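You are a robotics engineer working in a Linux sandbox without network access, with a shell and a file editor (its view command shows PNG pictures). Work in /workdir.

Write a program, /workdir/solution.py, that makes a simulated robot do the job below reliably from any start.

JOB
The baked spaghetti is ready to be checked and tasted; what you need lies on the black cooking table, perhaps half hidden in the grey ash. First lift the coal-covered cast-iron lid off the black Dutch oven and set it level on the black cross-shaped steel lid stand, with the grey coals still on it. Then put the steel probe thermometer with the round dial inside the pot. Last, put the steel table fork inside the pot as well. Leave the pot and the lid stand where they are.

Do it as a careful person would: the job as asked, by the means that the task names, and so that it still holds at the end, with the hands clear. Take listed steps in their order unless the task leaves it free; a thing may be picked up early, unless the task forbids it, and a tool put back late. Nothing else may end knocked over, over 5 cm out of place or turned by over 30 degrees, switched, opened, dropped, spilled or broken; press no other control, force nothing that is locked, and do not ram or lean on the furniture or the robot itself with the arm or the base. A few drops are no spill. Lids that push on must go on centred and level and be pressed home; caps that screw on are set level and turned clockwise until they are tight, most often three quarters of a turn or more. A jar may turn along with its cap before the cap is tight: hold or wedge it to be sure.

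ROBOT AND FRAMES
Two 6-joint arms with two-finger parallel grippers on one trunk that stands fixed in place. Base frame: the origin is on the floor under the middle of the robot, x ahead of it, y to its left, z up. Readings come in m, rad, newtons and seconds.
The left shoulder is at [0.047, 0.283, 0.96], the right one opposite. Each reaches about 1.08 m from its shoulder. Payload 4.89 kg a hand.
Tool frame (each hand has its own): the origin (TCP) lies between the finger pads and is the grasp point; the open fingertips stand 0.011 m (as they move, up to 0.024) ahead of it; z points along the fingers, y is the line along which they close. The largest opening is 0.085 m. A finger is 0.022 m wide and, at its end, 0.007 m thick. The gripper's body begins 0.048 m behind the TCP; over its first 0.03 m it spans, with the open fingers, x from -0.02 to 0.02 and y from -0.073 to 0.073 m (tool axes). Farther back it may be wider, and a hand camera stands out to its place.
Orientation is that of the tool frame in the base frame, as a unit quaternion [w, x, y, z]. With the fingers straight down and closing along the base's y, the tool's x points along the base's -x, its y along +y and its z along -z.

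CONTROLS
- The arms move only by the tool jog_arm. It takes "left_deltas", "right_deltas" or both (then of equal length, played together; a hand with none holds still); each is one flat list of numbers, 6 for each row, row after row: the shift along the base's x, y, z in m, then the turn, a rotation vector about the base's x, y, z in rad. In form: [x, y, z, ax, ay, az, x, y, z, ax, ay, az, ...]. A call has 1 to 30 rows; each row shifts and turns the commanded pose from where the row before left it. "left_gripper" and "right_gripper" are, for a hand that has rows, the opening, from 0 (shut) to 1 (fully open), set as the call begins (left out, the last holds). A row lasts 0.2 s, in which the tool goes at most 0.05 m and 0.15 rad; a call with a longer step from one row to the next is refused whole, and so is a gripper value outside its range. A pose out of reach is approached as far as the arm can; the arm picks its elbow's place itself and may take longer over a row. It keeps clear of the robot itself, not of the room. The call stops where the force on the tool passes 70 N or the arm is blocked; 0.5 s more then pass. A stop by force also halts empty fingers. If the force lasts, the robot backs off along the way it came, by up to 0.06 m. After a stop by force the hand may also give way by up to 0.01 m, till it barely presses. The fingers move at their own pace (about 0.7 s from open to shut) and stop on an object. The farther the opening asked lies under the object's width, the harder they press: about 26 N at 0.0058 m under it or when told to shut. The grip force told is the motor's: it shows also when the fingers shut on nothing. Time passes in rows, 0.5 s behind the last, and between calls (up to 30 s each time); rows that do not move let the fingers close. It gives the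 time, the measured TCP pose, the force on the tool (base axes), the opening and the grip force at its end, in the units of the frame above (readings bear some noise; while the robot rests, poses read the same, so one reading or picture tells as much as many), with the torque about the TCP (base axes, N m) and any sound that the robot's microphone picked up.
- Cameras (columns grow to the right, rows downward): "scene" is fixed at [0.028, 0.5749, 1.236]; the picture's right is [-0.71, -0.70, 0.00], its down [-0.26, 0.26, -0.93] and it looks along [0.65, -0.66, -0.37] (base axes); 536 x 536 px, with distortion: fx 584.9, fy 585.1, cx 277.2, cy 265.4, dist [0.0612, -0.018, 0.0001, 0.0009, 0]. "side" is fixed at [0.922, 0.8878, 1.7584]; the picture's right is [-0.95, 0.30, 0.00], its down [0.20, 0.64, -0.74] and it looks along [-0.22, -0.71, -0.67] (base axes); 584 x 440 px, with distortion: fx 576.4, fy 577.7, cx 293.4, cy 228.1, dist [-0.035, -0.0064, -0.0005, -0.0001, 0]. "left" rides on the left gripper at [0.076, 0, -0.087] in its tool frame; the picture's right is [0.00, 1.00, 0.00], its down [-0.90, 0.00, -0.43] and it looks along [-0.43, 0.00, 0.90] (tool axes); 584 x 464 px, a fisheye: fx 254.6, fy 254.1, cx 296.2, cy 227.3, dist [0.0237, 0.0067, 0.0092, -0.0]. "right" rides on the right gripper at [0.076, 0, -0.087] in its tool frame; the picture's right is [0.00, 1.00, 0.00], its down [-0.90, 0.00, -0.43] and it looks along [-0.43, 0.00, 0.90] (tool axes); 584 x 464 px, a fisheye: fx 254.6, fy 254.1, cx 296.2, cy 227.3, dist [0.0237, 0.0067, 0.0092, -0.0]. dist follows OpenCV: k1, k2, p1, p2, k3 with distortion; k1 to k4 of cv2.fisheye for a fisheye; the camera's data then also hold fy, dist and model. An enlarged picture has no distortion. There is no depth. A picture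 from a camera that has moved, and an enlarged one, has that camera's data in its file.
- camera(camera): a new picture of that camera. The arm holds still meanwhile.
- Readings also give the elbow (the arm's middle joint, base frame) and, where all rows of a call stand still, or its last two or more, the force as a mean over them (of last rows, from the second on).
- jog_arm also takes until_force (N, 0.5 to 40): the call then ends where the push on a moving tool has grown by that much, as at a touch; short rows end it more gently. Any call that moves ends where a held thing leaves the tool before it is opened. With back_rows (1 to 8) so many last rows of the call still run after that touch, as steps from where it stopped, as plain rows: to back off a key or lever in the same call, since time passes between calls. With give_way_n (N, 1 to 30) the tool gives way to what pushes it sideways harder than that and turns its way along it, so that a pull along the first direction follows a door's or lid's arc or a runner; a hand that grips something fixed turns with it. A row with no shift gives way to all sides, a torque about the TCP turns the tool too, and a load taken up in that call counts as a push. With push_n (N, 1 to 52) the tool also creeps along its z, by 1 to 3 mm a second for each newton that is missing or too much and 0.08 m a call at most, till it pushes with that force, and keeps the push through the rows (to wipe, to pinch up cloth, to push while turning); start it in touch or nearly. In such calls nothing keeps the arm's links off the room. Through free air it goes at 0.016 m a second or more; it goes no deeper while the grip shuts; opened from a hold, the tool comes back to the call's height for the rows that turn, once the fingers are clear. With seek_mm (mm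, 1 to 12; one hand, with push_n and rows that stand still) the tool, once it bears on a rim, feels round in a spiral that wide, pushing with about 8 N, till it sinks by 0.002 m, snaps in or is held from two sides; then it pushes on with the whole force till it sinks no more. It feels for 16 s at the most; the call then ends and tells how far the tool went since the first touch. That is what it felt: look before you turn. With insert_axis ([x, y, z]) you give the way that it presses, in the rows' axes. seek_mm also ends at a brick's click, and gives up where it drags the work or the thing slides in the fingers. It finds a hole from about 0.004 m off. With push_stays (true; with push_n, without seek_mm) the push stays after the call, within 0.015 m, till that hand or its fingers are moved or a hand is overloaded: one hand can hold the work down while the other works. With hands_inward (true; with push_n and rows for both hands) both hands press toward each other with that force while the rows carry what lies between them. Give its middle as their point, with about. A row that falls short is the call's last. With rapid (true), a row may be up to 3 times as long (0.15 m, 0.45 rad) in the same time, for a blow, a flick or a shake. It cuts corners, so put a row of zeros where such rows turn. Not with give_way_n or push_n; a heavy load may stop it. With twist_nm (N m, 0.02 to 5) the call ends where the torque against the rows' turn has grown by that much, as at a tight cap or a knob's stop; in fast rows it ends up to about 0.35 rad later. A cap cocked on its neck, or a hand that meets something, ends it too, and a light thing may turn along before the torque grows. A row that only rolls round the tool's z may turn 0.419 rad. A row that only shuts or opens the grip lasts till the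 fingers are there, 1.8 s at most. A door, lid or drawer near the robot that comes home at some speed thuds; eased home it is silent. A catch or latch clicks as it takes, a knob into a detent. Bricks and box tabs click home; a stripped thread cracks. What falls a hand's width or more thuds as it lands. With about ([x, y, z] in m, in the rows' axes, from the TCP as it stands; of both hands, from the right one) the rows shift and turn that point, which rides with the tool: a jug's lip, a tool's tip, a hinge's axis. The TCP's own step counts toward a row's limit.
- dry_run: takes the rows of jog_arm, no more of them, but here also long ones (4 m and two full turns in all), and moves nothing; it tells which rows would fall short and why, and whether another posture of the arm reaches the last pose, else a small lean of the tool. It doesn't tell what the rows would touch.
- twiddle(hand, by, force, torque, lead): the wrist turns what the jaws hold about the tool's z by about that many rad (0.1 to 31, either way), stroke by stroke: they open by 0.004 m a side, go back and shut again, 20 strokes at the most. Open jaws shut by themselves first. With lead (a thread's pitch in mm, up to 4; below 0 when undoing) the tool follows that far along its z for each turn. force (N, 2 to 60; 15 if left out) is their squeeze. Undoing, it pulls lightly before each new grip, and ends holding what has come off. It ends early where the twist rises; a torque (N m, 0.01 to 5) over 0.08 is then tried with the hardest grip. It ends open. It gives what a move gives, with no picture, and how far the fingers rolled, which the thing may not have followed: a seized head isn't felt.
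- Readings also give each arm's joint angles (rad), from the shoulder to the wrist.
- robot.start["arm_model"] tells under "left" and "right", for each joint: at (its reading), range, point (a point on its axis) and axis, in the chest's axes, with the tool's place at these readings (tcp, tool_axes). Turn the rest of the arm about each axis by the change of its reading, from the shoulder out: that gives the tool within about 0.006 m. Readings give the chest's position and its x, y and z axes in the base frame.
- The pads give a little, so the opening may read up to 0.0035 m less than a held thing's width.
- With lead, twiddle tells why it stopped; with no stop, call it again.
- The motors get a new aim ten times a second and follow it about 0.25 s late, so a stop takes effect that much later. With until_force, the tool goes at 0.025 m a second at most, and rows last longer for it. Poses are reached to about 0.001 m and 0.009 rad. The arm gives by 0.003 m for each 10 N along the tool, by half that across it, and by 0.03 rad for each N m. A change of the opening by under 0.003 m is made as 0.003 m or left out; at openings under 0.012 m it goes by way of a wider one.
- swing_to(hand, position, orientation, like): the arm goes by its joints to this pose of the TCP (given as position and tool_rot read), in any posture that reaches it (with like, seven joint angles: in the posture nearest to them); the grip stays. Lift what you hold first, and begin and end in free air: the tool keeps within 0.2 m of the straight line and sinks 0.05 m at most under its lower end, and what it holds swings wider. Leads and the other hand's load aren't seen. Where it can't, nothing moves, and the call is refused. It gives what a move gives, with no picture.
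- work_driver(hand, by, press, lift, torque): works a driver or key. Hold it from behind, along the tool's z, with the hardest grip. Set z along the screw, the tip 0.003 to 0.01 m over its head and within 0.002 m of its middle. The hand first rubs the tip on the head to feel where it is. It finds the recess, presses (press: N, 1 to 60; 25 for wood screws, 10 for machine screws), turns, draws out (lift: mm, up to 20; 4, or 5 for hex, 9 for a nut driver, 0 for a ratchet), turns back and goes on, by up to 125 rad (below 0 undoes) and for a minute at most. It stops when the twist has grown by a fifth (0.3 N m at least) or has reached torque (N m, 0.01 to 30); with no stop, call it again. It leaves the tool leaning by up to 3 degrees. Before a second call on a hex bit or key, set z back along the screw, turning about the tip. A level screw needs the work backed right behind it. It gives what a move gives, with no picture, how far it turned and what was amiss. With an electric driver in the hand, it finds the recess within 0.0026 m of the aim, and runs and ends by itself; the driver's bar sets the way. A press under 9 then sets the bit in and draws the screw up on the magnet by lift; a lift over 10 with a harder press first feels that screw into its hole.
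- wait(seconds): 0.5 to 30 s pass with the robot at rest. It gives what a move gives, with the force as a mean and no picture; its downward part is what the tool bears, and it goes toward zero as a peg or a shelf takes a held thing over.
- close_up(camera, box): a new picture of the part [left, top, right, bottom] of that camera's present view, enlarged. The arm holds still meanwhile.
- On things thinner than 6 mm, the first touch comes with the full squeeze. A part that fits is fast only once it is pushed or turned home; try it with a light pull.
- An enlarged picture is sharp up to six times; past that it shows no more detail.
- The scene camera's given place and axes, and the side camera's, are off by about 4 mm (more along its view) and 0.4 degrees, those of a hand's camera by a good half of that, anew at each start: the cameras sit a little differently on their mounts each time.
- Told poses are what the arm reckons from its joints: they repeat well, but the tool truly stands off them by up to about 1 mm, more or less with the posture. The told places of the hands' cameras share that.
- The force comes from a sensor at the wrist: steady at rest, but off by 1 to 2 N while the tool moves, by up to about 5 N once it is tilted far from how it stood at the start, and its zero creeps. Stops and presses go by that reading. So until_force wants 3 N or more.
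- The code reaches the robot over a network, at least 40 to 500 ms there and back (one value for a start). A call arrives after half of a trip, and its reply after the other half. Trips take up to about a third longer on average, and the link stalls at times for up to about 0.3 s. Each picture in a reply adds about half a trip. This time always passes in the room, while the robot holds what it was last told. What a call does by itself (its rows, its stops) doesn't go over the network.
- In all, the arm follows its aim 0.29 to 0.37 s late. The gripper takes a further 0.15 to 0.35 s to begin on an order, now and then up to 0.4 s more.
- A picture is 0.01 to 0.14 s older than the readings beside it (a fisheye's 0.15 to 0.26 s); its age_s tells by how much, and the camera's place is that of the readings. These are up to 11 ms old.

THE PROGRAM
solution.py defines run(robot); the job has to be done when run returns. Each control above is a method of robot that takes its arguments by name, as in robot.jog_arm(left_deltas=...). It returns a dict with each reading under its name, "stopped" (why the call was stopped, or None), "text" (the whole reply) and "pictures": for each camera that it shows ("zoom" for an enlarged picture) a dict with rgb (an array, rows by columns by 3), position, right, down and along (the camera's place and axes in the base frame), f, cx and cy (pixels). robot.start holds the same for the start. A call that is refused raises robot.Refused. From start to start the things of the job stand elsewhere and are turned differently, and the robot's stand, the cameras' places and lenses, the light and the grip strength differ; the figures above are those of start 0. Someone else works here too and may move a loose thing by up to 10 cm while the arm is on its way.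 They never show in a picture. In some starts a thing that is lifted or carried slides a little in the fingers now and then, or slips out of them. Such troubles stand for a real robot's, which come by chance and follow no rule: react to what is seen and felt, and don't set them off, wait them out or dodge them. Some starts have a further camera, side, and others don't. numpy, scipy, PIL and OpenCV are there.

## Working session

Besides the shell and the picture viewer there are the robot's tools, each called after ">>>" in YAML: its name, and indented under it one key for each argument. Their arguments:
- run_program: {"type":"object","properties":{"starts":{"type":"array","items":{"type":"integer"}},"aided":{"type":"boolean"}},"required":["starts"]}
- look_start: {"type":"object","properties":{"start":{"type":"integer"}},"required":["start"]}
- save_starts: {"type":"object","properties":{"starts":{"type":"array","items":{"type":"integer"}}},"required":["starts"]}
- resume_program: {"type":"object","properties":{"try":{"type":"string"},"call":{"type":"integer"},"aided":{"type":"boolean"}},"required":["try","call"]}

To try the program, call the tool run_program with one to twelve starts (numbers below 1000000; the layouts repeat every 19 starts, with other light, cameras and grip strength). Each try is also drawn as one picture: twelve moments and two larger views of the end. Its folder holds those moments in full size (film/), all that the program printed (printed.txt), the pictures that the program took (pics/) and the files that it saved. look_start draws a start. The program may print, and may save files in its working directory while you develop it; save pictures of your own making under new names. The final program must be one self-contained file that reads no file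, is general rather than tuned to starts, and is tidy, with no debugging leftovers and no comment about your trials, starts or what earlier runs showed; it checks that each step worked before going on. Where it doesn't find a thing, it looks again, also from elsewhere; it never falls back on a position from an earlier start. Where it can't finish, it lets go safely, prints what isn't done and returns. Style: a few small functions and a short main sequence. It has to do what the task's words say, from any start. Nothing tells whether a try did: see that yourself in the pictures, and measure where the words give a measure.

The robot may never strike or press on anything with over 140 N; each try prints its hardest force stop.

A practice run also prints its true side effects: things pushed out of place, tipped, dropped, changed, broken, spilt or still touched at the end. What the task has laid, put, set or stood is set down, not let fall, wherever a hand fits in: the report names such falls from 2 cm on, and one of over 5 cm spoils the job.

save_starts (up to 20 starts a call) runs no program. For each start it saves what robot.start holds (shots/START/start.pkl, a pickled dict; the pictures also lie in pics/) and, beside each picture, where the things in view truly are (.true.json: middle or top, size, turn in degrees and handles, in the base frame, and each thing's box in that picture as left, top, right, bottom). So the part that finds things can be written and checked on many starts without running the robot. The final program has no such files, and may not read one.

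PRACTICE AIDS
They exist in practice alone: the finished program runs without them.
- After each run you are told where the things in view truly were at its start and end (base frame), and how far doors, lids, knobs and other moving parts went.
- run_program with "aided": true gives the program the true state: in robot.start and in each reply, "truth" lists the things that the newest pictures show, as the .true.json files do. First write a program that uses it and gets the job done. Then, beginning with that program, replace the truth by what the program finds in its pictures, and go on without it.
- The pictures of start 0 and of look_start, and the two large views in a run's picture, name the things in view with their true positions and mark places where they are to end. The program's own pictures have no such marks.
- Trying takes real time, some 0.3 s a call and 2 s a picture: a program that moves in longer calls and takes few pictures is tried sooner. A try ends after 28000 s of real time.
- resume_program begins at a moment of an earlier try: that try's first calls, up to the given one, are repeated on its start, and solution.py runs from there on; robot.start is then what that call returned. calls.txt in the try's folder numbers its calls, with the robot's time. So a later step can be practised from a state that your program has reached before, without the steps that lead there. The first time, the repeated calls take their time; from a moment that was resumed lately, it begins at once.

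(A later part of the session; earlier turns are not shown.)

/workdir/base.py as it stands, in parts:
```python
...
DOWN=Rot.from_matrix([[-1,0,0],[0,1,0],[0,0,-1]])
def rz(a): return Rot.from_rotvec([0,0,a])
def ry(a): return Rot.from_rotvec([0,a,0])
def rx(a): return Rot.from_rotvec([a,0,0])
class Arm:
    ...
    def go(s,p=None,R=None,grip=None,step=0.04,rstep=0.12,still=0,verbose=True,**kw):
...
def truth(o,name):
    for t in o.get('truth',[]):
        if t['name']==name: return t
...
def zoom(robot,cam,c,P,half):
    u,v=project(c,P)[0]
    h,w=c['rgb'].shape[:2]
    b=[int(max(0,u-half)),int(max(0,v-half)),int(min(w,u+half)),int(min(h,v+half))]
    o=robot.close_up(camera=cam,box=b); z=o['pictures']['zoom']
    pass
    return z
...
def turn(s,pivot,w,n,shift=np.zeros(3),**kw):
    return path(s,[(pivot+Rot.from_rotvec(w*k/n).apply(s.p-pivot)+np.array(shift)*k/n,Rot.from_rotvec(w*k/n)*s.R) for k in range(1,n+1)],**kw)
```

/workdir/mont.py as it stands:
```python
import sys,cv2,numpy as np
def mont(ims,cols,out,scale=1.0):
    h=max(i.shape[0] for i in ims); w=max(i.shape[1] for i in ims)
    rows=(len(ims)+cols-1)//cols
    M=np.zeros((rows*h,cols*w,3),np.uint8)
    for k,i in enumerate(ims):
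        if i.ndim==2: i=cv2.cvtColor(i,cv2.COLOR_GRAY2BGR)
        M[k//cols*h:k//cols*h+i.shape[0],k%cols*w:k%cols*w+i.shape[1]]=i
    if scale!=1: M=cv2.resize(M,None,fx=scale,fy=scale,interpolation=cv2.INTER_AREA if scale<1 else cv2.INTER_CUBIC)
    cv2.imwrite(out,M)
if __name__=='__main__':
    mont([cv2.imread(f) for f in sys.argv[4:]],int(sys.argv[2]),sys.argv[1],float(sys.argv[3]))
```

```bash
cd /workdir; cat summ.py; python3 summ.py | head -120
```

```text
import json,glob,pickle,sys
for s in (map(int,sys.argv[1:]) if len(sys.argv)>1 else range(19)):
    th={}
    for f in glob.glob(f'shots/{s}/pics/*.true.json'):
        for t in json.load(open(f))['things']:
            if t['name']!='ashed coal': th[t['name']]=t
    st=pickle.load(open(f'shots/{s}/start.pkl','rb'))
    print('==',s,list(st['pictures']),st['left_position'],st['right_position'], st['pictures']['scene']['position'])
    for n in sorted(th):
        t=th[n]; print('   ',n,{k:v for k,v in t.items() if k not in('name','box','moves','shut_open')})
== 0 ['scene', 'right', 'left', 'side'] [0.5057, 0.242, 1.1497] [0.5297, -0.1827, 1.1744] [0.028  0.5749 1.236 ]
    dutch oven {'centre': [0.782, -0.18, 0.777], 'size': [0.38, 0.326, 0.153], 'yaw': 91.0, 'tilt': 0, 'foot_top_z': [0.7, 0.853], 'handles': [[0.774, -0.002, 0.835], [0.782, -0.358, 0.835]]}
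    dutch oven lid {'centre': [0.78, -0.179, 0.863], 'size': [0.337, 0.337, 0.06], 'yaw': 91.0, 'tilt': 0, 'foot_top_z': [0.833, 0.893], 'handles': [[0.78, -0.179, 0.887]]}
    fork {'centre': [0.61, 0.205, 0.71], 'size': [0.195, 0.025, 0.022], 'yaw': 0.0, 'tilt': 1, 'foot_top_z': [0.698, 0.722], 'handles': [[0.583, 0.205, 0.706]]}
    lid stand top {'top': [0.77, 0.16, 0.737], 'size': [0.17, 0.17], 'yaw': -135.0}
    probe thermometer {'centre': [0.57, -0.071, 0.714], 'size': [0.138, 0.06, 0.052], 'yaw': -90.0, 'tilt': 11, 'foot_top_z': [0.676, 0.753], 'handles': [[0.57, -0.008, 0.726]]}
    wire bail {'centre': [0.687, -0.18, 0.835], 'handles': [[0.603, -0.178, 0.831]], 'axis': [-0.02, 1.0, 0.0], 'pivot': [0.774, -0.18, 0.844], 'now': -0.0}
== 1 ['scene', 'right', 'left', 'side'] [0.6089, 0.3005, 1.156] [0.5273, -0.1901, 1.1809] [0.2516 0.8622 1.1242]
    dutch oven {'centre': [0.65, -0.234, 0.777], 'size': [0.38, 0.326, 0.153], 'yaw': -177.0, 'tilt': 0, 'foot_top_z': [0.7, 0.853], 'handles': [[0.472, -0.247, 0.835], [0.828, -0.229, 0.835]]}
    dutch oven lid {'centre': [0.649, -0.236, 0.863], 'size': [0.337, 0.337, 0.06], 'yaw': -177.0, 'tilt': 0, 'foot_top_z': [0.833, 0.893], 'handles': [[0.649, -0.236, 0.887]]}
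    fork {'centre': [0.561, 0.305, 0.71], 'size': [0.195, 0.025, 0.022], 'yaw': 0.0, 'tilt': 1, 'foot_top_z': [0.698, 0.722], 'handles': [[0.533, 0.305, 0.706]]}
    lid stand top {'top': [0.72, 0.26, 0.737], 'size': [0.17, 0.17], 'yaw': -135.0}
    probe thermometer {'centre': [0.52, 0.029, 0.714], 'size': [0.138, 0.06, 0.052], 'yaw': -90.0, 'tilt': 11, 'foot_top_z': [0.676, 0.753], 'handles': [[0.52, 0.092, 0.726]]}
== 2 ['scene', 'right', 'left', 'side'] [0.5324, 0.1747, 1.1624] [0.5444, -0.2676, 1.1366] [0.6884 0.7677 1.4178]
    dutch oven {'centre': [0.832, -0.271, 0.777], 'size': [0.38, 0.326, 0.153], 'yaw': 180.0, 'tilt': 0, 'foot_top_z': [0.7, 0.853], 'handles': [[0.654, -0.275, 0.835], [1.01, -0.276, 0.835]]}
    dutch oven lid {'centre': [0.831, -0.273, 0.863], 'size': [0.337, 0.337, 0.06], 'yaw': 180.0, 'tilt': 0, 'foot_top_z': [0.833, 0.893], 'handles': [[0.831, -0.273, 0.887]]}
    fork {'centre': [0.71, 0.255, 0.71], 'size': [0.195, 0.025, 0.022], 'yaw': 0.0, 'tilt': 1, 'foot_top_z': [0.698, 0.722], 'handles': [[0.683, 0.255, 0.706]]}
    lid stand top {'top': [0.87, 0.21, 0.737], 'size': [0.17, 0.17], 'yaw': -135.0}
    probe thermometer {'centre': [0.67, -0.021, 0.714], 'size': [0.138, 0.06, 0.052], 'yaw': -90.0, 'tilt': 11, 'foot_top_z': [0.676, 0.753], 'handles': [[0.67, 0.042, 0.726]]}
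== 3 ['scene', 'right', 'left', 'side'] [0.5394, 0.1541, 1.1529] [0.6031, -0.3531, 1.0958] [0.8703 0.6333 1.4332]
    dutch oven {'centre': [0.737, -0.305, 0.777], 'size': [0.38, 0.326, 0.153], 'yaw': 94.0, 'tilt': 0, 'foot_top_z': [0.7, 0.853], 'handles': [[0.719, -0.128, 0.835], [0.746, -0.483, 0.835]]}
    dutch oven lid {'centre': [0.737, -0.304, 0.865], 'size': [0.337, 0.337, 0.06], 'yaw': 94.0, 'tilt': 1, 'foot_top_z': [0.833, 0.897], 'handles': [[0.736, -0.304, 0.889]]}
    fork {'centre': [0.56, 0.155, 0.71], 'size': [0.195, 0.025, 0.022], 'yaw': 0.0, 'tilt': 1, 'foot_top_z': [0.698, 0.722], 'handles': [[0.533, 0.155, 0.706]]}
    lid stand top {'top': [0.72, 0.11, 0.737], 'size': [0.17, 0.17], 'yaw': -135.0}
    probe thermometer {'centre': [0.52, -0.121, 0.714], 'size': [0.138, 0.06, 0.052], 'yaw': -90.0, 'tilt': 11, 'foot_top_z': [0.676, 0.753], 'handles': [[0.52, -0.058, 0.726]]}
    wire bail {'centre': [0.642, -0.31, 0.835], 'handles': [[0.558, -0.312, 0.831]], 'axis': [-0.08, 1.0, 0.0], 'pivot': [0.729, -0.306, 0.844], 'now': -0.0}
== 4 ['scene', 'right', 'left', 'side'] [0.5277, 0.19, 1.1297] [0.4849, -0.2812, 1.1922] [ 0.2086 -0.8612  1.2909]
    dutch oven {'centre': [0.887, -0.324, 0.777], 'size': [0.38, 0.326, 0.153], 'yaw': 93.0, 'tilt': 0, 'foot_top_z': [0.7, 0.853], 'handles': [[0.873, -0.147, 0.835], [0.893, -0.502, 0.835]]}
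    dutch oven lid {'centre': [0.886, -0.323, 0.865], 'size': [0.337, 0.337, 0.06], 'yaw': 93.0, 'tilt': 1, 'foot_top_z': [0.833, 0.897], 'handles': [[0.886, -0.323, 0.889]]}
    fork {'centre': [0.71, 0.205, 0.71], 'size': [0.195, 0.025, 0.022], 'yaw': 0.0, 'tilt': 1, 'foot_top_z': [0.698, 0.722], 'handles': [[0.683, 0.205, 0.706]]}
    lid stand top {'top': [0.87, 0.16, 0.737], 'size': [0.17, 0.17], 'yaw': -135.0}
    probe thermometer {'centre': [0.67, -0.071, 0.714], 'size': [0.138, 0.06, 0.052], 'yaw': -90.0, 'tilt': 11, 'foot_top_z': [0.676, 0.753], 'handles': [[0.67, -0.008, 0.726]]}
== 5 ['scene', 'right', 'left', 'side'] [0.5628, 0.1924, 1.1739] [0.4966, -0.2601, 1.1845] [0.8266 0.7871 1.3316]
    dutch oven {'centre': [0.747, -0.275, 0.777], 'size': [0.38, 0.326, 0.153], 'yaw': 2.0, 'tilt': 0, 'foot_top_z': [0.7, 0.853], 'handles': [[0.925, -0.265, 0.835], [0.569, -0.278, 0.835]]}
    dutch oven lid {'centre': [0.748, -0.274, 0.863], 'size': [0.337, 0.337, 0.06], 'yaw': 2.0, 'tilt': 0, 'foot_top_z': [0.833, 0.893], 'handles': [[0.748, -0.274, 0.887]]}
    fork {'centre': [0.66, 0.255, 0.71], 'size': [0.195, 0.025, 0.022], 'yaw': 0.0, 'tilt': 1, 'foot_top_z': [0.698, 0.722], 'handles': [[0.633, 0.255, 0.706]]}
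    lid stand top {'top': [0.82, 0.21, 0.737], 'size': [0.17, 0.17], 'yaw': -135.0}
    probe thermometer {'centre': [0.62, -0.021, 0.714], 'size': [0.138, 0.06, 0.052], 'yaw': -90.0, 'tilt': 11, 'foot_top_z': [0.676, 0.753], 'handles': [[0.62, 0.042, 0.726]]}
== 6 ['scene', 'right', 'left', 'side'] [0.5391, 0.1535, 1.1218] [0.5071, -0.2377, 1.1429] [1.0135 1.0769 1.3691]
    dutch oven {'centre': [0.821, -0.369, 0.777], 'size': [0.38, 0.326, 0.153], 'yaw': -180.0, 'tilt': 0, 'foot_top_z': [0.7, 0.853], 'handles': [[0.643, -0.374, 0.835], [0.999, -0.373, 0.835]]}
    dutch oven lid {'centre': [0.82, -0.371, 0.863], 'size': [0.337, 0.337, 0.06], 'yaw': -180.0, 'tilt': 0, 'foot_top_z': [0.833, 0.893], 'handles': [[0.82, -0.371, 0.887]]}
    fork {'centre': [0.71, 0.205, 0.71], 'size': [0.195, 0.025, 0.022], 'yaw': 0.0, 'tilt': 1, 'foot_top_z': [0.698, 0.722], 'handles': [[0.683, 0.205, 0.706]]}
    lid stand top {'top': [0.87, 0.16, 0.737], 'size': [0.17, 0.17], 'yaw': -135.0}
    probe thermometer {'centre': [0.67, -0.071, 0.714], 'size': [0.138, 0.06, 0.052], 'yaw': -90.0, 'tilt': 11, 'foot_top_z': [0.676, 0.753], 'handles': [[0.67, -0.008, 0.726]]}
== 7 ['scene', 'right', 'left', 'side'] [0.5286, 0.1866, 1.1258] [0.5126, -0.2268, 1.1837] [0.1333 0.6481 1.1085]
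    dutch oven {'centre': [0.755, -0.356, 0.777], 'size': [0.38, 0.326, 0.153], 'yaw': -92.0, 'tilt': 0, 'foot_top_z': [0.7, 0.853], 'handles': [[0.754, -0.534, 0.835], [0.764, -0.178, 0.835]]}
    dutch oven lid {'centre': [0.756, -0.357, 0.863], 'size': [0.337, 0.337, 0.06], 'yaw': -92.0, 'tilt': 0, 'foot_top_z': [0.833, 0.893], 'handles': [[0.756, -0.357, 0.887]]}
    fork {'centre': [0.66, 0.205, 0.71], 'size': [0.195, 0.025, 0.022], 'yaw': 0.0, 'tilt': 1, 'foot_top_z': [0.698, 0.722], 'handles': [[0.633, 0.205, 0.706]]}
    lid stand top {'top': [0.82, 0.16, 0.737], 'size': [0.17, 0.17], 'yaw': -135.0}
    probe thermometer {'centre': [0.62, -0.071, 0.714], 'size': [0.138, 0.06, 0.052], 'yaw': -90.0, 'tilt': 11, 'foot_top_z': [0.676, 0.753], 'handles': [[0.62, -0.008, 0.726]]}
== 8 ['scene', 'right', 'left', 'side'] [0.4711, 0.0536, 1.1737] [0.5628, -0.4408, 1.1027] [1.1255 0.6384 1.1907]
    dutch oven {'centre': [0.887, -0.441, 0.777], 'size': [0.38, 0.326, 0.153], 'yaw': -10.0, 'tilt': 0, 'foot_top_z': [0.7, 0.853], 'handles': [[1.063, -0.467, 0.835], [0.712, -0.407, 0.835]]}
    dutch oven lid {'centre': [0.888, -0.44, 0.863], 'size': [0.337, 0.337, 0.06], 'yaw': -10.0, 'tilt': 0, 'foot_top_z': [0.833, 0.893], 'handles': [[0.888, -0.44, 0.887]]}
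    fork {'centre': [0.76, 0.105, 0.71], 'size': [0.195, 0.025, 0.022], 'yaw': 0.0, 'tilt': 1, 'foot_top_z': [0.698, 0.722], 'handles': [[0.733, 0.105, 0.706]]}
    lid stand top {'top': [0.93, -0.059, 0.737], 'size': [0.17, 0.17], 'yaw': -38.0}
    probe thermometer {'centre': [0.72, -0.171, 0.714], 'size': [0.138, 0.06, 0.052], 'yaw': -90.0, 'tilt': 11, 'foot_top_z': [0.676, 0.753], 'handles': [[0.72, -0.108, 0.726]]}
== 9 ['scene', 'right', 'left', 'side'] [0.5403, 0.1496, 1.1509] [0.6423, -0.4535, 1.0927] [0.3845 0.6212 1.2103]
    dutch oven {'centre': [0.933, -0.405, 0.777], 'size': [0.38, 0.326, 0.153], 'yaw': -89.0, 'tilt': 0, 'foot_top_z': [0.7, 0.853], 'handles': [[0.941, -0.582, 0.835], [0.934, -0.227, 0.835]]}
    dutch oven lid {'centre': [0.933, -0.405, 0.863], 'size': [0.337, 0.337, 0.06], 'yaw': -89.0, 'tilt': 0, 'foot_top_z': [0.833, 0.893], 'handles': [[0.933, -0.405, 0.887]]}
    fork {'centre': [0.76, 0.105, 0.71], 'size': [0.195, 0.025, 0.022], 'yaw': 0.0, 'tilt': 1, 'foot_top_z': [0.698, 0.722], 'handles': [[0.733, 0.105, 0.706]]}
    lid stand top {'top': [0.92, 0.06, 0.737], 'size': [0.17, 0.17], 'yaw': -135.0}
    probe thermometer {'centre': [0.72, -0.171, 0.714], 'size': [0.138, 0.06, 0.052], 'yaw': -90.0, 'tilt': 11, 'foot_top_z': [0.676, 0.753], 'handles': [[0.72, -0.108, 0.726]]}
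== 10 ['scene', 'right', 'left', 'side'] [0.5937, 0.3993, 1.1069] [0.4055, -0.5785, 1.0861] [1.0048 0.8979 1.2677]
    dutch oven {'centre': [0.937, -0.087, 0.777], 'size': [0.38, 0.326, 0.153], 'yaw': -90.0, 'tilt': 0, 'foot_top_z': [0.7, 0.853], 'handles': [[0.941, -0.265, 0.835], [0.94, 0.091, 0.835]]}
    dutch oven lid {'centre': [0.939, -0.088, 0.868], 'size': [0.337, 0.337, 0.06], 'yaw': -90.0, 'tilt': 2, 'foot_top_z': [0.833, 0.903], 'handles': [[0.938, -0.088, 0.892]]}
    fork {'centre': [0.761, 0.305, 0.71], 'size': [0.195, 0.025, 0.022], 'yaw': 0.0, 'tilt': 1, 'foot_top_z': [0.698, 0.722], 'handles': [[0.733, 0.305, 0.706]]}
    lid stand top {'top': [0.92, 0.26, 0.737], 'size': [0.17, 0.17], 'yaw': -135.0}
    probe thermometer {'centre': [0.72, 0.029, 0.714], 'size': [0.138, 0.06, 0.052], 'yaw': -90.0, 'tilt': 11, 'foot_top_z': [0.676, 0.753], 'handles': [[0.72, 0.092, 0.726]]}
== 11 ['scene', 'right', 'left', 'side'] [0.5967, 0.1387, 1.1096] [0.5151, -0.3051, 1.1798] [ 0.1536 -0.8887  1.2363]
    dutch oven {'centre': [0.755, -0.324, 0.777], 'size': [0.38, 0.326, 0.153], 'yaw': -3.0, 'tilt': 0, 'foot_top_z': [0.7, 0.853], 'handles': [[0.933, -0.328, 0.835], [0.577, -0.312, 0.835]]}
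    dutch oven lid {'centre': [0.756, -0.323, 0.863], 'size': [0.337, 0.337, 0.06], 'yaw': -3.0, 'tilt': 0, 'foot_top_z': [0.833, 0.893], 'handles': [[0.756, -0.323, 0.887]]}
    fork {'centre': [0.61, 0.205, 0.71], 'size': [0.195, 0.025, 0.022], 'yaw': 0.0, 'tilt': 1, 'foot_top_z': [0.698, 0.722], 'handles': [[0.583, 0.205, 0.706]]}
    lid stand top {'top': [0.77, 0.16, 0.737], 'size': [0.17, 0.17], 'yaw': -135.0}
    probe thermometer {'centre': [0.57, -0.071, 0.714], 'size': [0.138, 0.06, 0.052], 'yaw': -90.0, 'tilt': 11, 'foot_top_z': [0.676, 0.753], 'handles': [[0.57, -0.008, 0.726]]}
== 12 ['scene', 'right', 'left', 'side'] [0.5464, 0.1227, 1.1261] [0.5142, -0.2232, 1.1885] [0.7261 0.7926 1.1474]
    dutch oven {'centre': [0.796, -0.365, 0.777], 'size': [0.38, 0.326, 0.153], 'yaw': 89.0, 'tilt': 0, 'foot_top_z': [0.7, 0.853], 'handles': [[0.795, -0.187, 0.835], [0.789, -0.543, 0.835]]}
    dutch oven lid {'centre': [0.794, -0.364, 0.863], 'size': [0.337, 0.337, 0.06], 'yaw': 89.0, 'tilt': 0, 'foot_top_z': [0.833, 0.893], 'handles': [[0.794, -0.364, 0.887]]}
    fork {'centre': [0.71, 0.205, 0.71], 'size': [0.195, 0.025, 0.022], 'yaw': 0.0, 'tilt': 1, 'foot_top_z': [0.698, 0.722], 'handles': [[0.683, 0.205, 0.706]]}
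    lid stand top {'top': [0.87, 0.16, 0.737], 'size': [0.17, 0.17], 'yaw': -135.0}
    probe thermometer {'centre': [0.67, -0.071, 0.714], 'size': [0.138, 0.06, 0.052], 'yaw': -90.0, 'tilt': 11, 'foot_top_z': [0.676, 0.753], 'handles': [[0.67, -0.008, 0.726]]}
    wire bail {'centre': [0.701, -0.361, 0.835], 'handles': [[0.617, -0.356, 0.831]], 'axis': [0.02, 1.0, 0.0], 'pivot': [0.788, -0.365, 0.844], 'now': -0.0}
== 13 ['scene', 'right', 'left', 'side'] [0.5951, 0.2662, 1.1691] [0.5895, -0.2342, 1.13] [1.02   0.6579 1.3393]
    dutch oven {'centre': [0.657, -0.311, 0.777], 'size': [0.38, 0.326, 0.153], 'yaw': -88.0, 'tilt': 0, 'foot_top_z': [0.7, 0.853], 'handles': [[0.667, -0.489, 0.835], [0.654, -0.133, 0.835]]}
    dutch oven lid {'centre': [0.658, -0.312, 0.863], 'size': [0.337, 0.337, 0.06], 'yaw': -88.0, 'tilt': 0, 'foot_top_z': [0.833, 0.893], 'handles': [[0.658, -0.312, 0.887]]}
    fork {'centre': [0.56, 0.255, 0.71], 'size': [0.195, 0.025, 0.022], 'yaw': 0.0, 'tilt': 1, 'foot_top_z': [0.698, 0.722], 'handles': [[0.533, 0.255, 0.706]]}
    lid stand top {'top': [0.72, 0.21, 0.737], 'size': [0.17, 0.17], 'yaw': -135.0}
    probe thermometer {'centre': [0.52, -0.021, 0.714], 'size': [0.138, 0.06, 0.052], 'yaw': -90.0, 'tilt': 11, 'foot_top_z': [0.676, 0.753], 'handles': [[0.52, 0.042, 0.726]]}
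== 14 ['scene', 'right', 'left', 'side'] [0.5354, 0.1658, 1.158] [0.5514, -0.2739, 1.1504] [0.7721 0.7175 1.4265]
    dutch oven {'centre': [0.78, -0.247, 0.777], 'size': [0.38, 0.326, 0.153], 'yaw': 90.0, 'tilt': 0, 'foot_top_z': [0.7, 0.853], 'handles': [[0.775, -0.069, 0.835], [0.777, -0.425, 0.835]]}
    dutch oven lid {'centre': [0.778, -0.246, 0.863], 'size': [0.337, 0.337, 0.06], 'yaw': 90.0, 'tilt': 0, 'foot_top_z': [0.833, 0.893], 'handles': [[0.778, -0.246, 0.887]]}
    fork {'centre': [0.61, 0.205, 0.71], 'size': [0.195, 0.025, 0.022], 'yaw': 0.0, 'tilt': 1, 'foot_top_z': [0.698, 0.722], 'handles': [[0.583, 0.205, 0.706]]}
    lid stand top {'top': [0.77, 0.16, 0.737], 'size': [0.17, 0.17], 'yaw': -135.0}
    probe thermometer {'centre': [0.57, -0.071, 0.714], 'size': [0.138, 0.06, 0.052], 'yaw': -90.0, 'tilt': 11, 'foot_top_z': [0.676, 0.753], 'handles': [[0.57, -0.008, 0.726]]}
    wire bail {'centre': [0.685, -0.245, 0.835], 'handles': [[0.601, -0.241, 0.831]], 'axis': [-0.01, 1.0, 0.0], 'pivot': [0.772, -0.247, 0.844], 'now': -0.0}
== 15 ['scene', 'right', 'left', 'side'] [0.5534, 0.0877, 1.0891] [0.5701, -0.4443, 1.0896] [0.1998 0.619  1.3518]
    dutch oven {'centre': [0.663, -0.399, 0.777], 'size': [0.38, 0.326, 0.153], 'yaw': -167.0, 'tilt': 0, 'foot_top_z': [0.7, 0.853], 'handles': [[0.49, -0.443, 0.835], [0.837, -0.363, 0.835]]}
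    dutch oven lid {'centre': [0.663, -0.401, 0.863], 'size': [0.337, 0.337, 0.06], 'yaw': -167.0, 'tilt': 0, 'foot_top_z': [0.833, 0.893], 'handles': [[0.663, -0.401, 0.887]]}
    fork {'centre': [0.56, 0.155, 0.71], 'size': [0.195, 0.025, 0.022], 'yaw': 0.0, 'tilt': 1, 'foot_top_z': [0.698, 0.722], 'handles': [[0.533, 0.155, 0.706]]}
    lid stand top {'top': [0.72, 0.11, 0.737], 'size': [0.17, 0.17], 'yaw': -135.0}
    probe thermometer {'centre': [0.52, -0.121, 0.714], 'size': [0.138, 0.06, 0.052], 'yaw': -90.0, 'tilt': 11, 'foot_top_z': [0.676, 0.753], 'handles': [[0.52, -0.058, 0.726]]}
== 16 ['scene', 'right', 'left', 'side'] [0.5313, 0.1787, 1.1329] [0.5181, -0.38, 1.0973] [0.8773 0.7178 1.2735]
    dutch oven {'centre': [0.794, -0.399, 0.777], 'size': [0.38, 0.326, 0.153], 'yaw': 175.0, 'tilt': 0, 'foot_top_z': [0.7, 0.853], 'handles': [[0.616, -0.388, 0.835], [0.971, -0.418, 0.835]]}
    dutch oven lid {'centre': [0.793, -0.401, 0.863], 'size': [0.337, 0.337, 0.06], 'yaw': 175.0, 'tilt': 0, 'foot_top_z': [0.833, 0.893], 'handles': [[0.793, -0.401, 0.887]]}
    fork {'centre': [0.66, 0.155, 0.71], 'size': [0.195, 0.025, 0.022], 'yaw': 0.0, 'tilt': 1, 'foot_top_z': [0.698, 0.722], 'handles': [[0.633, 0.155, 0.706]]}
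    lid stand top {'top': [0.82, 0.11, 0.737], 'size': [0.17, 0.17], 'yaw': -135.0}
    probe thermometer {'centre': [0.62, -0.121, 0.714], 'size': [0.138, 0.06, 0.052], 'yaw': -90.0, 'tilt': 11, 'foot_top_z': [0.676, 0.753], 'handles': [[0.62, -0.058, 0.726]]}
    wire bail {'centre': [0.784, -0.494, 0.835], 'handles': [[0.772, -0.577, 0.831]], 'axis': [-1.0, 0.08, 0.0], 'pivot': [0.793, -0.407, 0.844], 'now': -0.0}
== 17 ['scene', 'right', 'left', 'side'] [0.5316, 0.1776, 1.1442] [0.5215, -0.2058, 1.1329] [-0.0572  0.6062  1.2106]
    dutch oven {'centre': [0.686, -0.323, 0.777], 'size': [0.38, 0.326, 0.153], 'yaw': 175.0, 'tilt': 0, 'foot_top_z': [0.7, 0.853], 'handles': [[0.508, -0.31, 0.835], [0.863, -0.344, 0.835]]}
    dutch oven lid {'centre': [0.685, -0.325, 0.863], 'size': [0.337, 0.337, 0.06], 'yaw': 175.0, 'tilt': 0, 'foot_top_z': [0.833, 0.893], 'handles': [[0.685, -0.325, 0.887]]}
    fork {'centre': [0.56, 0.255, 0.71], 'size': [0.195, 0.025, 0.022], 'yaw': 0.0, 'tilt': 1, 'foot_top_z': [0.698, 0.722], 'handles': [[0.533, 0.255, 0.706]]}
    lid stand top {'top': [0.72, 0.21, 0.737], 'size': [0.17, 0.17], 'yaw': -135.0}
    probe thermometer {'centre': [0.52, -0.021, 0.714], 'size': [0.138, 0.06, 0.052], 'yaw': -90.0, 'tilt': 11, 'foot_top_z': [0.676, 0.753], 'handles': [[0.52, 0.042, 0.726]]}
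== 18 ['scene', 'right', 'left', 'side'] [0.5373, 0.1594, 1.1004] [0.5533, -0.2426, 1.1114] [ 0.1405 -0.8596  1.265 ]
    dutch oven {'centre': [0.726, -0.323, 0.777], 'size': [0.38, 0.326, 0.153], 'yaw': 179.0, 'tilt': 0, 'foot_top_z': [0.7, 0.853], 'handles': [[0.548, -0.326, 0.835], [0.904, -0.329, 0.835]]}
    dutch oven lid {'centre': [0.725, -0.325, 0.863], 'size': [0.337, 0.337, 0.06], 'yaw': 179.0, 'tilt': 0, 'foot_top_z': [0.833, 0.893], 'handles': [[0.725, -0.325, 0.887]]}
    fork {'centre': [0.61, 0.255, 0.71], 'size': [0.195, 0.025, 0.022], 'yaw': 0.0, 'tilt': 1, 'foot_top_z': [0.698, 0.722], 'handles': [[0.583, 0.255, 0.706]]}
    lid stand top {'top': [0.77, 0.21, 0.737], 'size': [0.17, 0.17], 'yaw': -135.0}
    probe thermometer {'centre': [0.57, -0.021, 0.714], 'size': [0.138, 0.06, 0.052], 'yaw': -90.0, 'tilt': 11, 'foot_top_z': [0.676, 0.753], 'handles': [[0.57, 0.042, 0.726]]}
```

View /workdir/start0/pics/000_side.png

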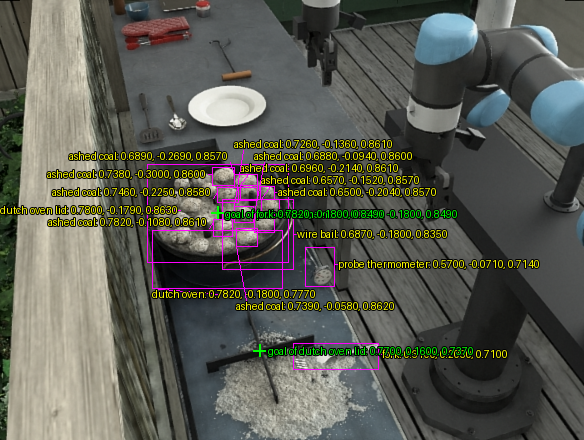

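View /workdir/shots/0/pics/000_right.png

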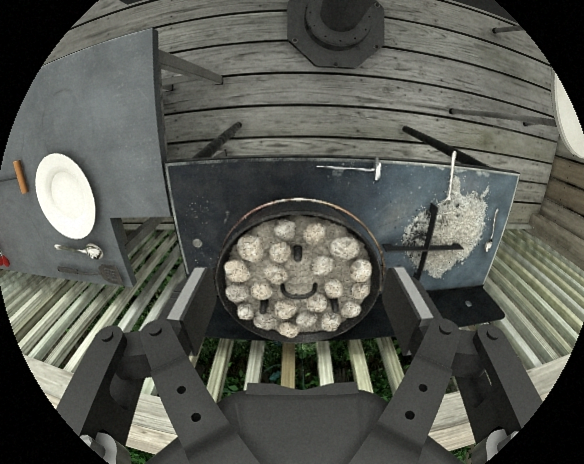

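```bash
cd /workdir; ls shots/0/pics runs/009_start19 runs/009_start19/pics runs/009_start19/film; python3 -c "
import pickle
s=pickle.load(open('shots/0/start.pkl','rb'))
import pprint
pprint.pprint(s['arm_model'],width=200)
print([k for k in s])
"
```

```text
runs/009_start19:
calls.txt
film
film.png
pics
printed.txt
solution.py

runs/009_start19/film:
00_0s.png
01_6s.png
02_17s.png
03_22s.png
04_28s.png
05_39s.png
06_39s.png
07_46s.png
08_48s.png
09_51s.png
10_56s.png
11_57s.png

runs/009_start19/pics:
000_left.json
000_left.png
000_right.json
000_right.png
000_scene.json
000_scene.png
000_side.json
000_side.png
005_zoom.json
005_zoom.png
013_right.json
013_right.png
014_zoom.json
014_zoom.png
023_scene.json
023_scene.png
024_zoom.json
024_zoom.png
028_scene.json
028_scene.png
029_zoom.json
029_zoom.png
030_right.json
030_right.png
032_scene.json
032_scene.png
034_scene.json
034_scene.png
036_scene.json
036_scene.png
038_scene.json
038_scene.png
040_scene.json
040_scene.png
042_scene.json
042_scene.png

shots/0/pics:
000_left.json
000_left.png
000_left.true.json
000_right.json
000_right.png
000_right.true.json
000_scene.json
000_scene.png
000_scene.true.json
000_side.json
000_side.png
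000_side.true.json
{'left': {'at': [0.09704, -0.07295, 0.0, 1.62351, 1.5502, 1.57027, 0.09721],
          'axis': [[0.0, 0.0, -1.0], [0.0968, 0.9953, 0.0], [0.0, 0.0, 0.0], [0.0968, 0.9953, 0.0], [-0.0968, -0.9953, 0.0], [0.9953, -0.0968, -0.0004], [0.0005, 0.0005, 1.0]],
          'point': [[0.06, 0.42, 0.0], [0.0466, 0.2826, 0.0], [0.0466, 0.2826, 0.0], [0.0285, 0.416, 0.4239], [0.4186, 0.3781, 0.4318], [0.4063, 0.2517, 0.4318], [0.5058, 0.2419, 0.3317]],
          'range': [[-2.96706, 2.96706], [-1.65806, 1.95477], [0.0, 0.0], [0.03491, 2.86234], [-1.15192, 4.76475], [-2.96706, 2.96706], [-3.05433, 3.05433]],
          'slides': [False, False, False, False, False, False, False],
          'tcp': [0.5057, 0.2419, 0.1897],
          'tool_axes': [[-1.0, -0.0002, 0.0005], [-0.0002, 1.0, -0.0005], [-0.0005, -0.0005, -1.0]]},
 'right': {'at': [0.20979, 0.04276, 0.0, 1.44635, 1.48877, 1.5701, 0.20961],
           'axis': [[0.0, 0.0, 1.0], [-0.2082, 0.9781, 0.0], [0.0, 0.0, 0.0], [-0.2082, 0.9781, 0.0], [0.2082, -0.9781, 0.0], [-0.9781, -0.2082, 0.0004], [-0.0005, 0.0006, -1.0]],
           'point': [[0.06, -0.42, 0.0], [0.0313, -0.285, 0.0], [0.0313, -0.285, 0.0], [0.0763, -0.4094, 0.4246], [0.4584, -0.328, 0.4566], [0.432, -0.2038, 0.4566], [0.5298, -0.1829, 0.3566]],
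           'range': [[-2.96706, 2.96706], [-1.65806, 1.95477], [0.0, 0.0], [0.03491, 2.86234], [-1.15192, 4.76475], [-2.96706, 2.96706], [-3.05433, 3.05433]],
           'slides': [False, False, False, False, False, False, False],
           'tcp': [0.5297, -0.1828, 0.2145],
           'tool_axes': [[-1.0, -0.0002, 0.0005], [-0.0002, 1.0, 0.0006], [-0.0005, 0.0006, -1.0]]}}
['stopped', 'text', 'time_s', 'left_position', 'left_tool_rot', 'left_force', 'left_wrist_torque', 'left_finger_gap', 'left_grasp_force', 'left_joint angles', 'left_elbow', 'right_position', 'right_tool_rot', 'right_force', 'right_wrist_torque', 'right_finger_gap', 'right_grasp_force', 'right_joint angles', 'right_elbow', 'chest position', 'chest axes', 'pictures', 'arm_model']
```

```bash
cd /workdir; python3 - <<'E'
import json,glob,numpy as np
co={}
for s in [0,14,3,12,4]:
  for f in glob.glob(f'shots/{s}/pics/*.true.json'):
    T=json.load(open(f))['things']
    lid=[t for t in T if t['name']=='dutch oven lid']
    if not lid: continue
    lid=lid[0]; a=np.radians(lid['yaw']); R=np.array([[np.cos(a),np.sin(a)],[-np.sin(a),np.cos(a)]])
    for t in T:
        if t['name']=='ashed coal' and s in(0,14):
            p=R@(np.array(t['centre'][:2])-lid['centre'][:2])
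            co[tuple(np.round(p/0.01).astype(int))]=(p.round(3),t['centre'][2],t.get('size'),t.get('foot_top_z'))
for k in sorted(co): print(co[k])
E
cat runs/009_start19/printed.txt | cut -c1-220 | head -40; cat runs/009_start19/calls.txt | head -8 | cut -c1-200
```

```text
(array([-0.121,  0.044]), 0.86, [0.053, 0.046, 0.027], [0.846, 0.874])
(array([-0.089,  0.093]), 0.857, [0.056, 0.052, 0.021], [0.846, 0.867])
(array([-0.077, -0.008]), 0.86, [0.045, 0.04, 0.027], [0.846, 0.874])
(array([-0.045,  0.035]), 0.858, [0.05, 0.04, 0.024], [0.846, 0.87])
(array([-0.046,  0.035]), 0.858, [0.05, 0.04, 0.024], [0.846, 0.87])
(array([-0.034,  0.085]), 0.861, [0.042, 0.04, 0.03], [0.846, 0.876])
(array([-0.033,  0.085]), 0.861, [0.042, 0.04, 0.03], [0.846, 0.876])
(array([-0.023,  0.13 ]), 0.857, [0.042, 0.036, 0.023], [0.846, 0.869])
(array([0.029, 0.122]), 0.857, [0.045, 0.039, 0.022], [0.846, 0.868])
(array([0.044, 0.053]), 0.861, [0.051, 0.039, 0.03], [0.846, 0.876])
(array([ 0.071, -0.003]), 0.861, [0.045, 0.036, 0.029], [0.846, 0.875])
(array([0.087, 0.091]), 0.86, [0.058, 0.042, 0.027], [0.846, 0.873])
(array([0.122, 0.039]), 0.862, [0.049, 0.046, 0.032], [0.846, 0.878])
[ 0.7798 -0.1791  0.9279] e [-0.3 -0.1  0.7] f [ 0.7  2.8 -1.2] tq [-0.24 -0.1  -0.28] gap 0.0852 gf 0.0 
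[ 0.8043 -0.1781  0.9105] e [-0.4  0.5  0.5] f [ 0.4  3.  -1.1] tq [-0.26 -0.12 -0.32] gap 0.0852 gf 0.0 
[ 0.8036 -0.178   0.911 ] e [-0.2  0.6  0.1] phi 56.9 f [ 0.6  3.3 -0.5] tq [-0.25 -0.04 -0.35] gap 0.0852 gf 0.1 
[ 0.8024 -0.1779  0.9121] e [-0.6  0.7  0.4] phi 58.9 f [ 0.6  3.  -1.5] tq [-0.23 -0.17 -0.34] gap 0.0852 gf 0.1 
[ 0.802  -0.1777  0.9127] e [-0.1  0.9  0.2] phi 60.9 f [ 1.3  3.6 -1.8] tq [-0.24 -0.17 -0.41] gap 0.0852 gf 0.1 
[ 0.8008 -0.1776  0.9133] e [-0.4  1.   0.1] phi 62.8 f [ 1.   3.3 -1.3] tq [-0.24 -0.15 -0.4 ] gap 0.0852 gf 0.1 
[ 0.8005 -0.1776  0.9152] e [0.2 1.  1.2] phi 64.0 f [2.8 3.7 1.5] tq [-0.26  0.16 -0.46] gap 0.0852 gf 0.5 
[ 0.7991 -0.1775  0.916 ] e [ 2.6  1.2 -6.6] phi 64.4 f [ 12.2   7.4 -10.3] tq [-0.8   2.16 -0.88] gap 0.0855 gf 0.0 
[ 0.7961 -0.1776  0.9224] e [ 3.9  1.2 -8.7] phi 66.6 f [ 15.5   7.7 -15.4] tq [-0.73  1.85 -0.48] gap 0.0855 gf 0.7 
[ 0.7918 -0.1774  0.9308] e [ 4.2  1.5 -8.5] phi 69.3 f [ 15.4   7.5 -15.7] tq [-0.64  1.73 -0.54] gap 0.0855 gf 0.2 
[ 0.7869 -0.1781  0.9393] e [ 4.4  0.9 -8. ] phi 72.2 f [ 15.7   7.8 -14.9] tq [-0.65  1.67 -0.65] gap 0.0855 gf 1.3 
[ 0.7814 -0.1782  0.9482] e [ 4.4  0.9 -6.9] phi 75.3 f [ 16.1   6.  -14.5] tq [-0.69  1.53 -0.58] gap 0.0855 gf 0.8 
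[ 0.7762 -0.1788  0.9552] e [ 5.   0.4 -7.3] phi 77.9 f [ 15.9   4.4 -13.4] tq [-0.56  1.76 -0.65] gap 0.0855 gf 0.6 
LID [0.769, -0.181, 0.899] 92.0 13 [[0.764, -0.181, 0.922]]
bar in tool [ 0.0016  0.035  -0.005 ]
[ 0.7732 -0.178   0.9692] e [ 2.   1.2 -8.3] f [  1.7   4.9 -38.6] tq [-0.08 -0.41 -0.67] gap 0.0855 gf 0.3 
[ 0.773  -0.1777  0.9837] e [ 1.8  1.5 -8.8] f [  1.2   4.7 -39.6] tq [-0.07 -0.55 -0.67] gap 0.0855 gf 0.4 
LID [0.77, -0.179, 0.927] 92.0 17 [[0.763, -0.18, 0.95]]
bar in tool [ 0.0022  0.0348 -0.0051]
[ 0.7745 -0.1781  0.9834] e [ 1.9  1.  -8.1] phi 79.0 f [  1.9   4.4 -38. ] tq [-0.11 -0.43 -0.61] gap 0.0855 gf 0.7 
LID [0.769, -0.179, 0.927] 92.0 15 [[0.763, -0.18, 0.95]]
bar in tool [ 0.0018  0.035  -0.005 ]
[ 0.7762 -0.1776  0.9825] e [ 2.2  1.5 -8. ] phi 76.4 f [  1.8   4.4 -38. ] tq [-0.15 -0.53 -0.59] gap 0.0855 gf 0.5 
LID [0.768, -0.178, 0.926] 92.0 12 [[0.763, -0.18, 0.949]]
bar in tool [ 0.0024  0.0357 -0.005 ]
[ 0.7783 -0.1778  0.9808] e [ 2.9  1.3 -8.6] phi 73.6 f [  1.5   4.3 -37.5] tq [-0.14 -0.6  -0.57] gap 0.0855 gf 0.2 
LID [0.767, -0.179, 0.925] 91.0 9 [[0.763, -0.18, 0.949]]
bar in tool [ 0.002   0.0348 -0.0057]
[ 0.7791 -0.1783  0.9797] e [ 2.3  0.8 -8.7] phi 71.2 f [  1.4   4.  -38.3] tq [-0.16 -0.79 -0.51] gap 0.0855 gf 0.3 
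LID [0.766, -0.179, 0.924] 91.0 7 [[0.763, -0.18, 0.948]]
bar in tool [ 0.0015  0.0352 -0.005 ]
[ 0.7808 -0.1775  0.9786] e [ 2.6  1.5 -8.7] phi 68.6 f [  1.8   4.3 -37.8] tq [-0.22 -0.82 -0.56] gap 0.0855 gf 0.8 
LID [0.765, -0.179, 0.924] 91.0 5 [[0.763, -0.18, 0.948]]
bar in tool [ 0.0024  0.035  -0.0054]
[ 0.783  -0.1778  0.9778] e [ 3.4  1.2 -8.5] phi 65.9 f [  0.8   4.  -37.7] tq [-0.23 -0.95 -0.49] gap 0.0855 gf 0.4 
LID [0.764, -0.179, 0.924] 91.0 3 [[0.764, -0.18, 0.948]]
bar in tool [ 0.002   0.035  -0.0052]
1 4.0 s jog_arm
2 6.3 s jog_arm
3 9.0 s jog_arm
4 9.4 s close_up
5 11.5 s jog_arm
6 13.3 s jog_arm
7 15.3 s jog_arm
8 17.2 s jog_arm
```

```bash
cd /workdir; python3 mont.py v/a.png 3 0.7 runs/009_start19/pics/005_zoom.png runs/009_start19/pics/014_zoom.png runs/009_start19/pics/024_zoom.png runs/010_start26/pics/*zoom.png; ls runs/010_start26/pics
```

```text
000_left.json
000_left.png
000_right.json
000_right.png
000_scene.json
000_scene.png
000_side.json
000_side.png
009_right.json
009_right.png
010_zoom.json
010_zoom.png
013_scene.json
013_scene.png
014_zoom.json
014_zoom.png
016_scene.json
016_scene.png
018_scene.json
018_scene.png
020_scene.json
020_scene.png
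022_scene.json
022_scene.png
024_scene.json
024_scene.png
026_scene.json
026_scene.png
028_scene.json
028_scene.png
```

View /workdir/v/a.png

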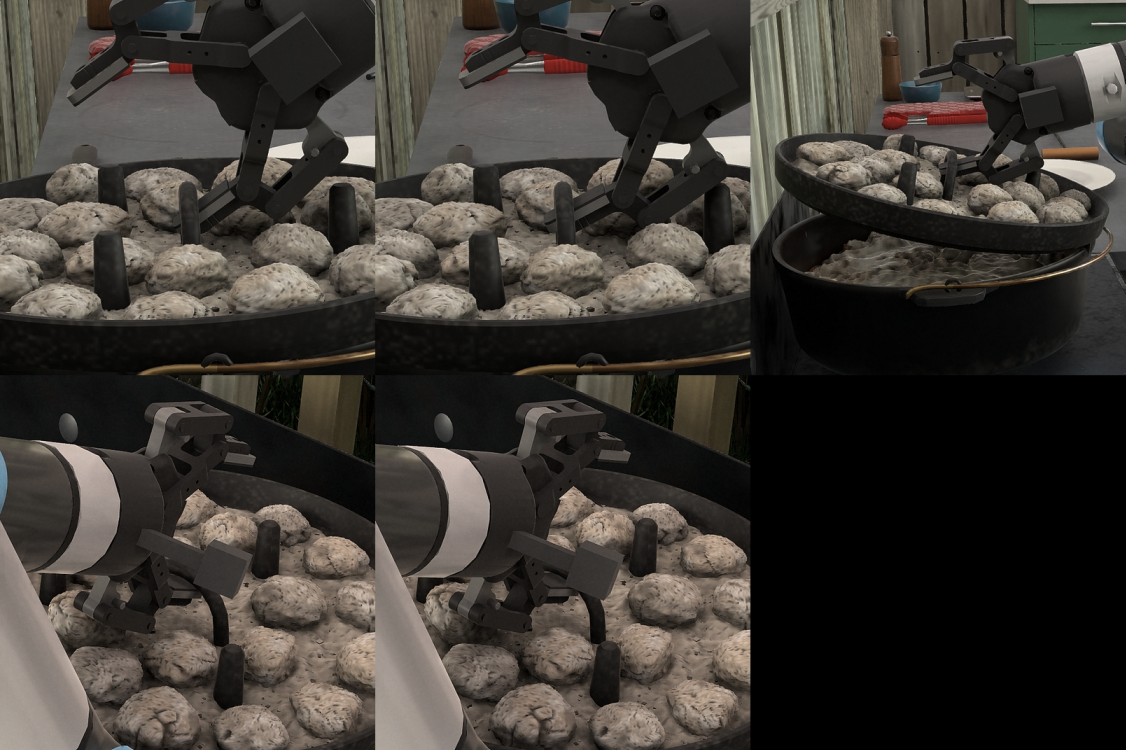

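```bash
cd /workdir; cat > e9.py <<'E'
def tl(robot):
    o=robot.camera(camera='scene'); t=truth(o,'dutch oven lid'); print('LID',t['centre'],t['yaw'],t['tilt'],end=' '); return np.array(t['handles'][0])
def run(robot):
    s=robot.start
    R=Arm(robot,'right'); L=Arm(robot,'left')
    lid=truth(s,'dutch oven lid')
    h=np.array(lid['handles'][0]); yaw=np.radians(lid['yaw'])
    H=(yaw+np.pi)%np.pi-np.pi/2
    L.go(h+[-0.05,0.25,0.12],rx(-0.9)*rz(-np.pi/2)*DOWN,verbose=False)
    th=np.radians(52)
    Rg=rz(H)*ry(-th)*rz(np.pi/2)*DOWN
    z=Rg.apply([0,0,1]); y=Rg.apply([0,1,0]); y=y*np.sign(y[2]); fw=rz(H).apply([1,0,0]); ax=rz(H).apply([0,-1,0])
    S=0.036
    g=h+0.034*y+(S-0.011)*z
    R.go(g-0.07*z+[0,0,0.03],Rg,grip=1,verbose=False)
    R.go(g-(S+0.01)*z,step=0.02,still=3)
    def pic():
        c=robot.camera(camera='left')['pictures']['left']; zoom(robot,'left',c,h-0.03*fw,90)
    R.go(g,step=0.004,until_force=6,still=2)
    pic()
    f0=R.f.copy()
    for k in range(10):
        turn(R,h,ax*0.05,2,still=2)
        if k%2: pic()
        if np.linalg.norm(R.f-f0)>14: break
    pic()
    def rel():
        hh=tl(robot); print('bar',(R.mR.inv().apply(hh-R.mp)*1000).round(1))
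    R.go(R.p+[0,0,0.025],step=0.003,still=3); rel()
    pic()
E
cat base.py e9.py > solution.py
```

```text
(no output)
```

>>> run_program:
  starts: [7]
  aided: true

```text
start 7: the program ran to its end; ended at 47 s after 32 calls; force stops 0; side effects: dutch oven lid is still touched; picture: runs/011_start7/film.png
truly, at the start (base frame, m): dutch oven lid middle [0.756, -0.357, 0.863], turned -92.0 degrees; lid stand top top [0.82, 0.16, 0.737], turned -135.0 degrees; probe thermometer middle [0.62, -0.071, 0.714], turned -90.0 degrees; dutch oven middle [0.755, -0.356, 0.777], turned -92.0 degrees; fork middle [0.66, 0.205, 0.71], turned 0.0 degrees; ashed coal middle [0.632, -0.327, 0.858], turned 58.0 degrees; ashed coal middle [0.66, -0.276, 0.856], turned -112.0 degrees; ashed coal middle [0.695, -0.238, 0.862], turned 0.0 degrees; ashed coal middle [0.664, -0.37, 0.859], turned -51.0 degrees; ashed coal middle [0.699, -0.325, 0.86], turned 154.0 degrees; ashed coal middle [0.746, -0.229, 0.857], turned -63.0 degrees; ashed coal middle [0.65, -0.424, 0.86], turned -17.0 degrees; ashed coal middle [0.752, -0.28, 0.86], turned 103.0 degrees; ashed coal middle [0.713, -0.393, 0.858], turned -4.0 degrees; ashed coal middle [0.805, -0.238, 0.86], turned 13.0 degrees; ashed coal middle [0.793, -0.313, 0.858], turned -145.0 degrees
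truly, at the end (base frame, m): dutch oven lid middle [0.759, -0.357, 0.879], turned -92.0 degrees; lid stand top top [0.82, 0.16, 0.737], turned -135.0 degrees; probe thermometer middle [0.62, -0.071, 0.714], turned -90.0 degrees; dutch oven middle [0.755, -0.356, 0.777], turned -92.0 degrees; fork middle [0.66, 0.205, 0.71], turned 0.0 degrees; ashed coal middle [0.796, -0.313, 0.873], turned -146.0 degrees; ashed coal middle [0.811, -0.404, 0.875], turned 123.0 degrees; ashed coal middle [0.845, -0.327, 0.875], turned 101.0 degrees; ashed coal middle [0.753, -0.428, 0.875], turned 11.0 degrees; ashed coal middle [0.715, -0.393, 0.874], turned -4.0 degrees; ashed coal middle [0.755, -0.28, 0.876], turned 103.0 degrees; wire bail middle [0.85, -0.361, 0.835], turned to -0.0 degrees (shut 0.0, open 90.0); ashed coal middle [0.88, -0.391, 0.87], turned -30.0 degrees; ashed coal middle [0.691, -0.316, 0.877], turned 163.0 degrees; ashed coal middle [0.89, -0.34, 0.871], turned 71.0 degrees; ashed coal middle [0.847, -0.448, 0.873], turned 86.0 degrees
truly, parts that move: wire bail turns from 0 (shut) to 90 (open) degrees: -0 at the start, -0 to -0 on the way, -0 at the end
[ 0.7611 -0.3561  0.9275] e [0.7 1.1 0.8] f [-0.2 -4.1  2.2] tq [0.35 0.26 0.47] gap 0.0851 gf 0.0 
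[ 0.7967 -0.3575  0.8986] e [0.1 0.9 0.2] f [ 0.5 -3.8  3.2] tq [0.33 0.45 0.43] gap 0.0851 gf 0.0 
[ 0.7966 -0.3575  0.9008] e [0.6 0.9 0.4] phi 54.8 f [ 0.3 -3.9  3.1] tq [0.31 0.43 0.45] gap 0.0851 gf 0.0 
[ 0.7964 -0.3575  0.9027] e [1.1 0.9 0.3] phi 57.5 f [ 0.7 -3.9  2.1] tq [0.29 0.36 0.47] gap 0.0851 gf 0.0 
[ 0.7955 -0.3571  0.9044] e [1.1 1.2 0.1] phi 60.9 f [ 1.  -3.9  2.1] tq [0.27 0.39 0.49] gap 0.0851 gf 0.2 
[ 0.7942 -0.3578  0.9062] e [ 0.7  0.5 -0. ] phi 63.4 f [ 1.2 -4.7  2.7] tq [0.3  0.46 0.59] gap 0.0851 gf 0.1 
[ 0.7935 -0.357   0.9083] e [1.  1.3 0.2] phi 66.2 f [ 1.8 -4.6  3.4] tq [0.25 0.45 0.56] gap 0.0851 gf 0.0 
[ 0.7922 -0.3575  0.9103] e [0.8 0.7 0.4] phi 69.1 f [ 1.7 -4.2  4. ] tq [0.19 0.58 0.53] gap 0.0851 gf 0.0 
[ 0.7903 -0.3577  0.9119] e [0.1 0.5 0.3] phi 72.0 f [ 1.1 -3.8  2.9] tq [0.17 0.5  0.52] gap 0.0851 gf 0.1 
[ 0.79   -0.3573  0.9138] e [1.  0.9 0.5] phi 74.9 f [ 1.2 -4.5  3.7] tq [0.17 0.6  0.61] gap 0.0851 gf 0.0 
[ 0.7881 -0.3575  0.9154] e [0.5 0.6 0.5] phi 77.5 f [ 0.9 -5.1  3.5] tq [0.15 0.56 0.71] gap 0.0851 gf 0.1 
[ 0.7864 -0.3573  0.9168] e [0.2 0.8 0.3] phi 80.4 f [ 0.7 -5.2  3.6] tq [0.12 0.57 0.73] gap 0.0851 gf 0.0 
[ 0.7883 -0.3575  0.934 ] e [ 2.1  0.6 -7.5] f [  1.5  -4.8 -32.3] tq [ 0.08 -0.49  0.69] gap 0.0855 gf 1.3 
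LID [0.759, -0.357, 0.879] -92.0 1 bar [  0.5  35.9 -24.4]
```

```bash
cd /workdir; python3 mont.py v/a.png 4 0.55 runs/011_start7/pics/*zoom.png
```

```text
(no output)
```

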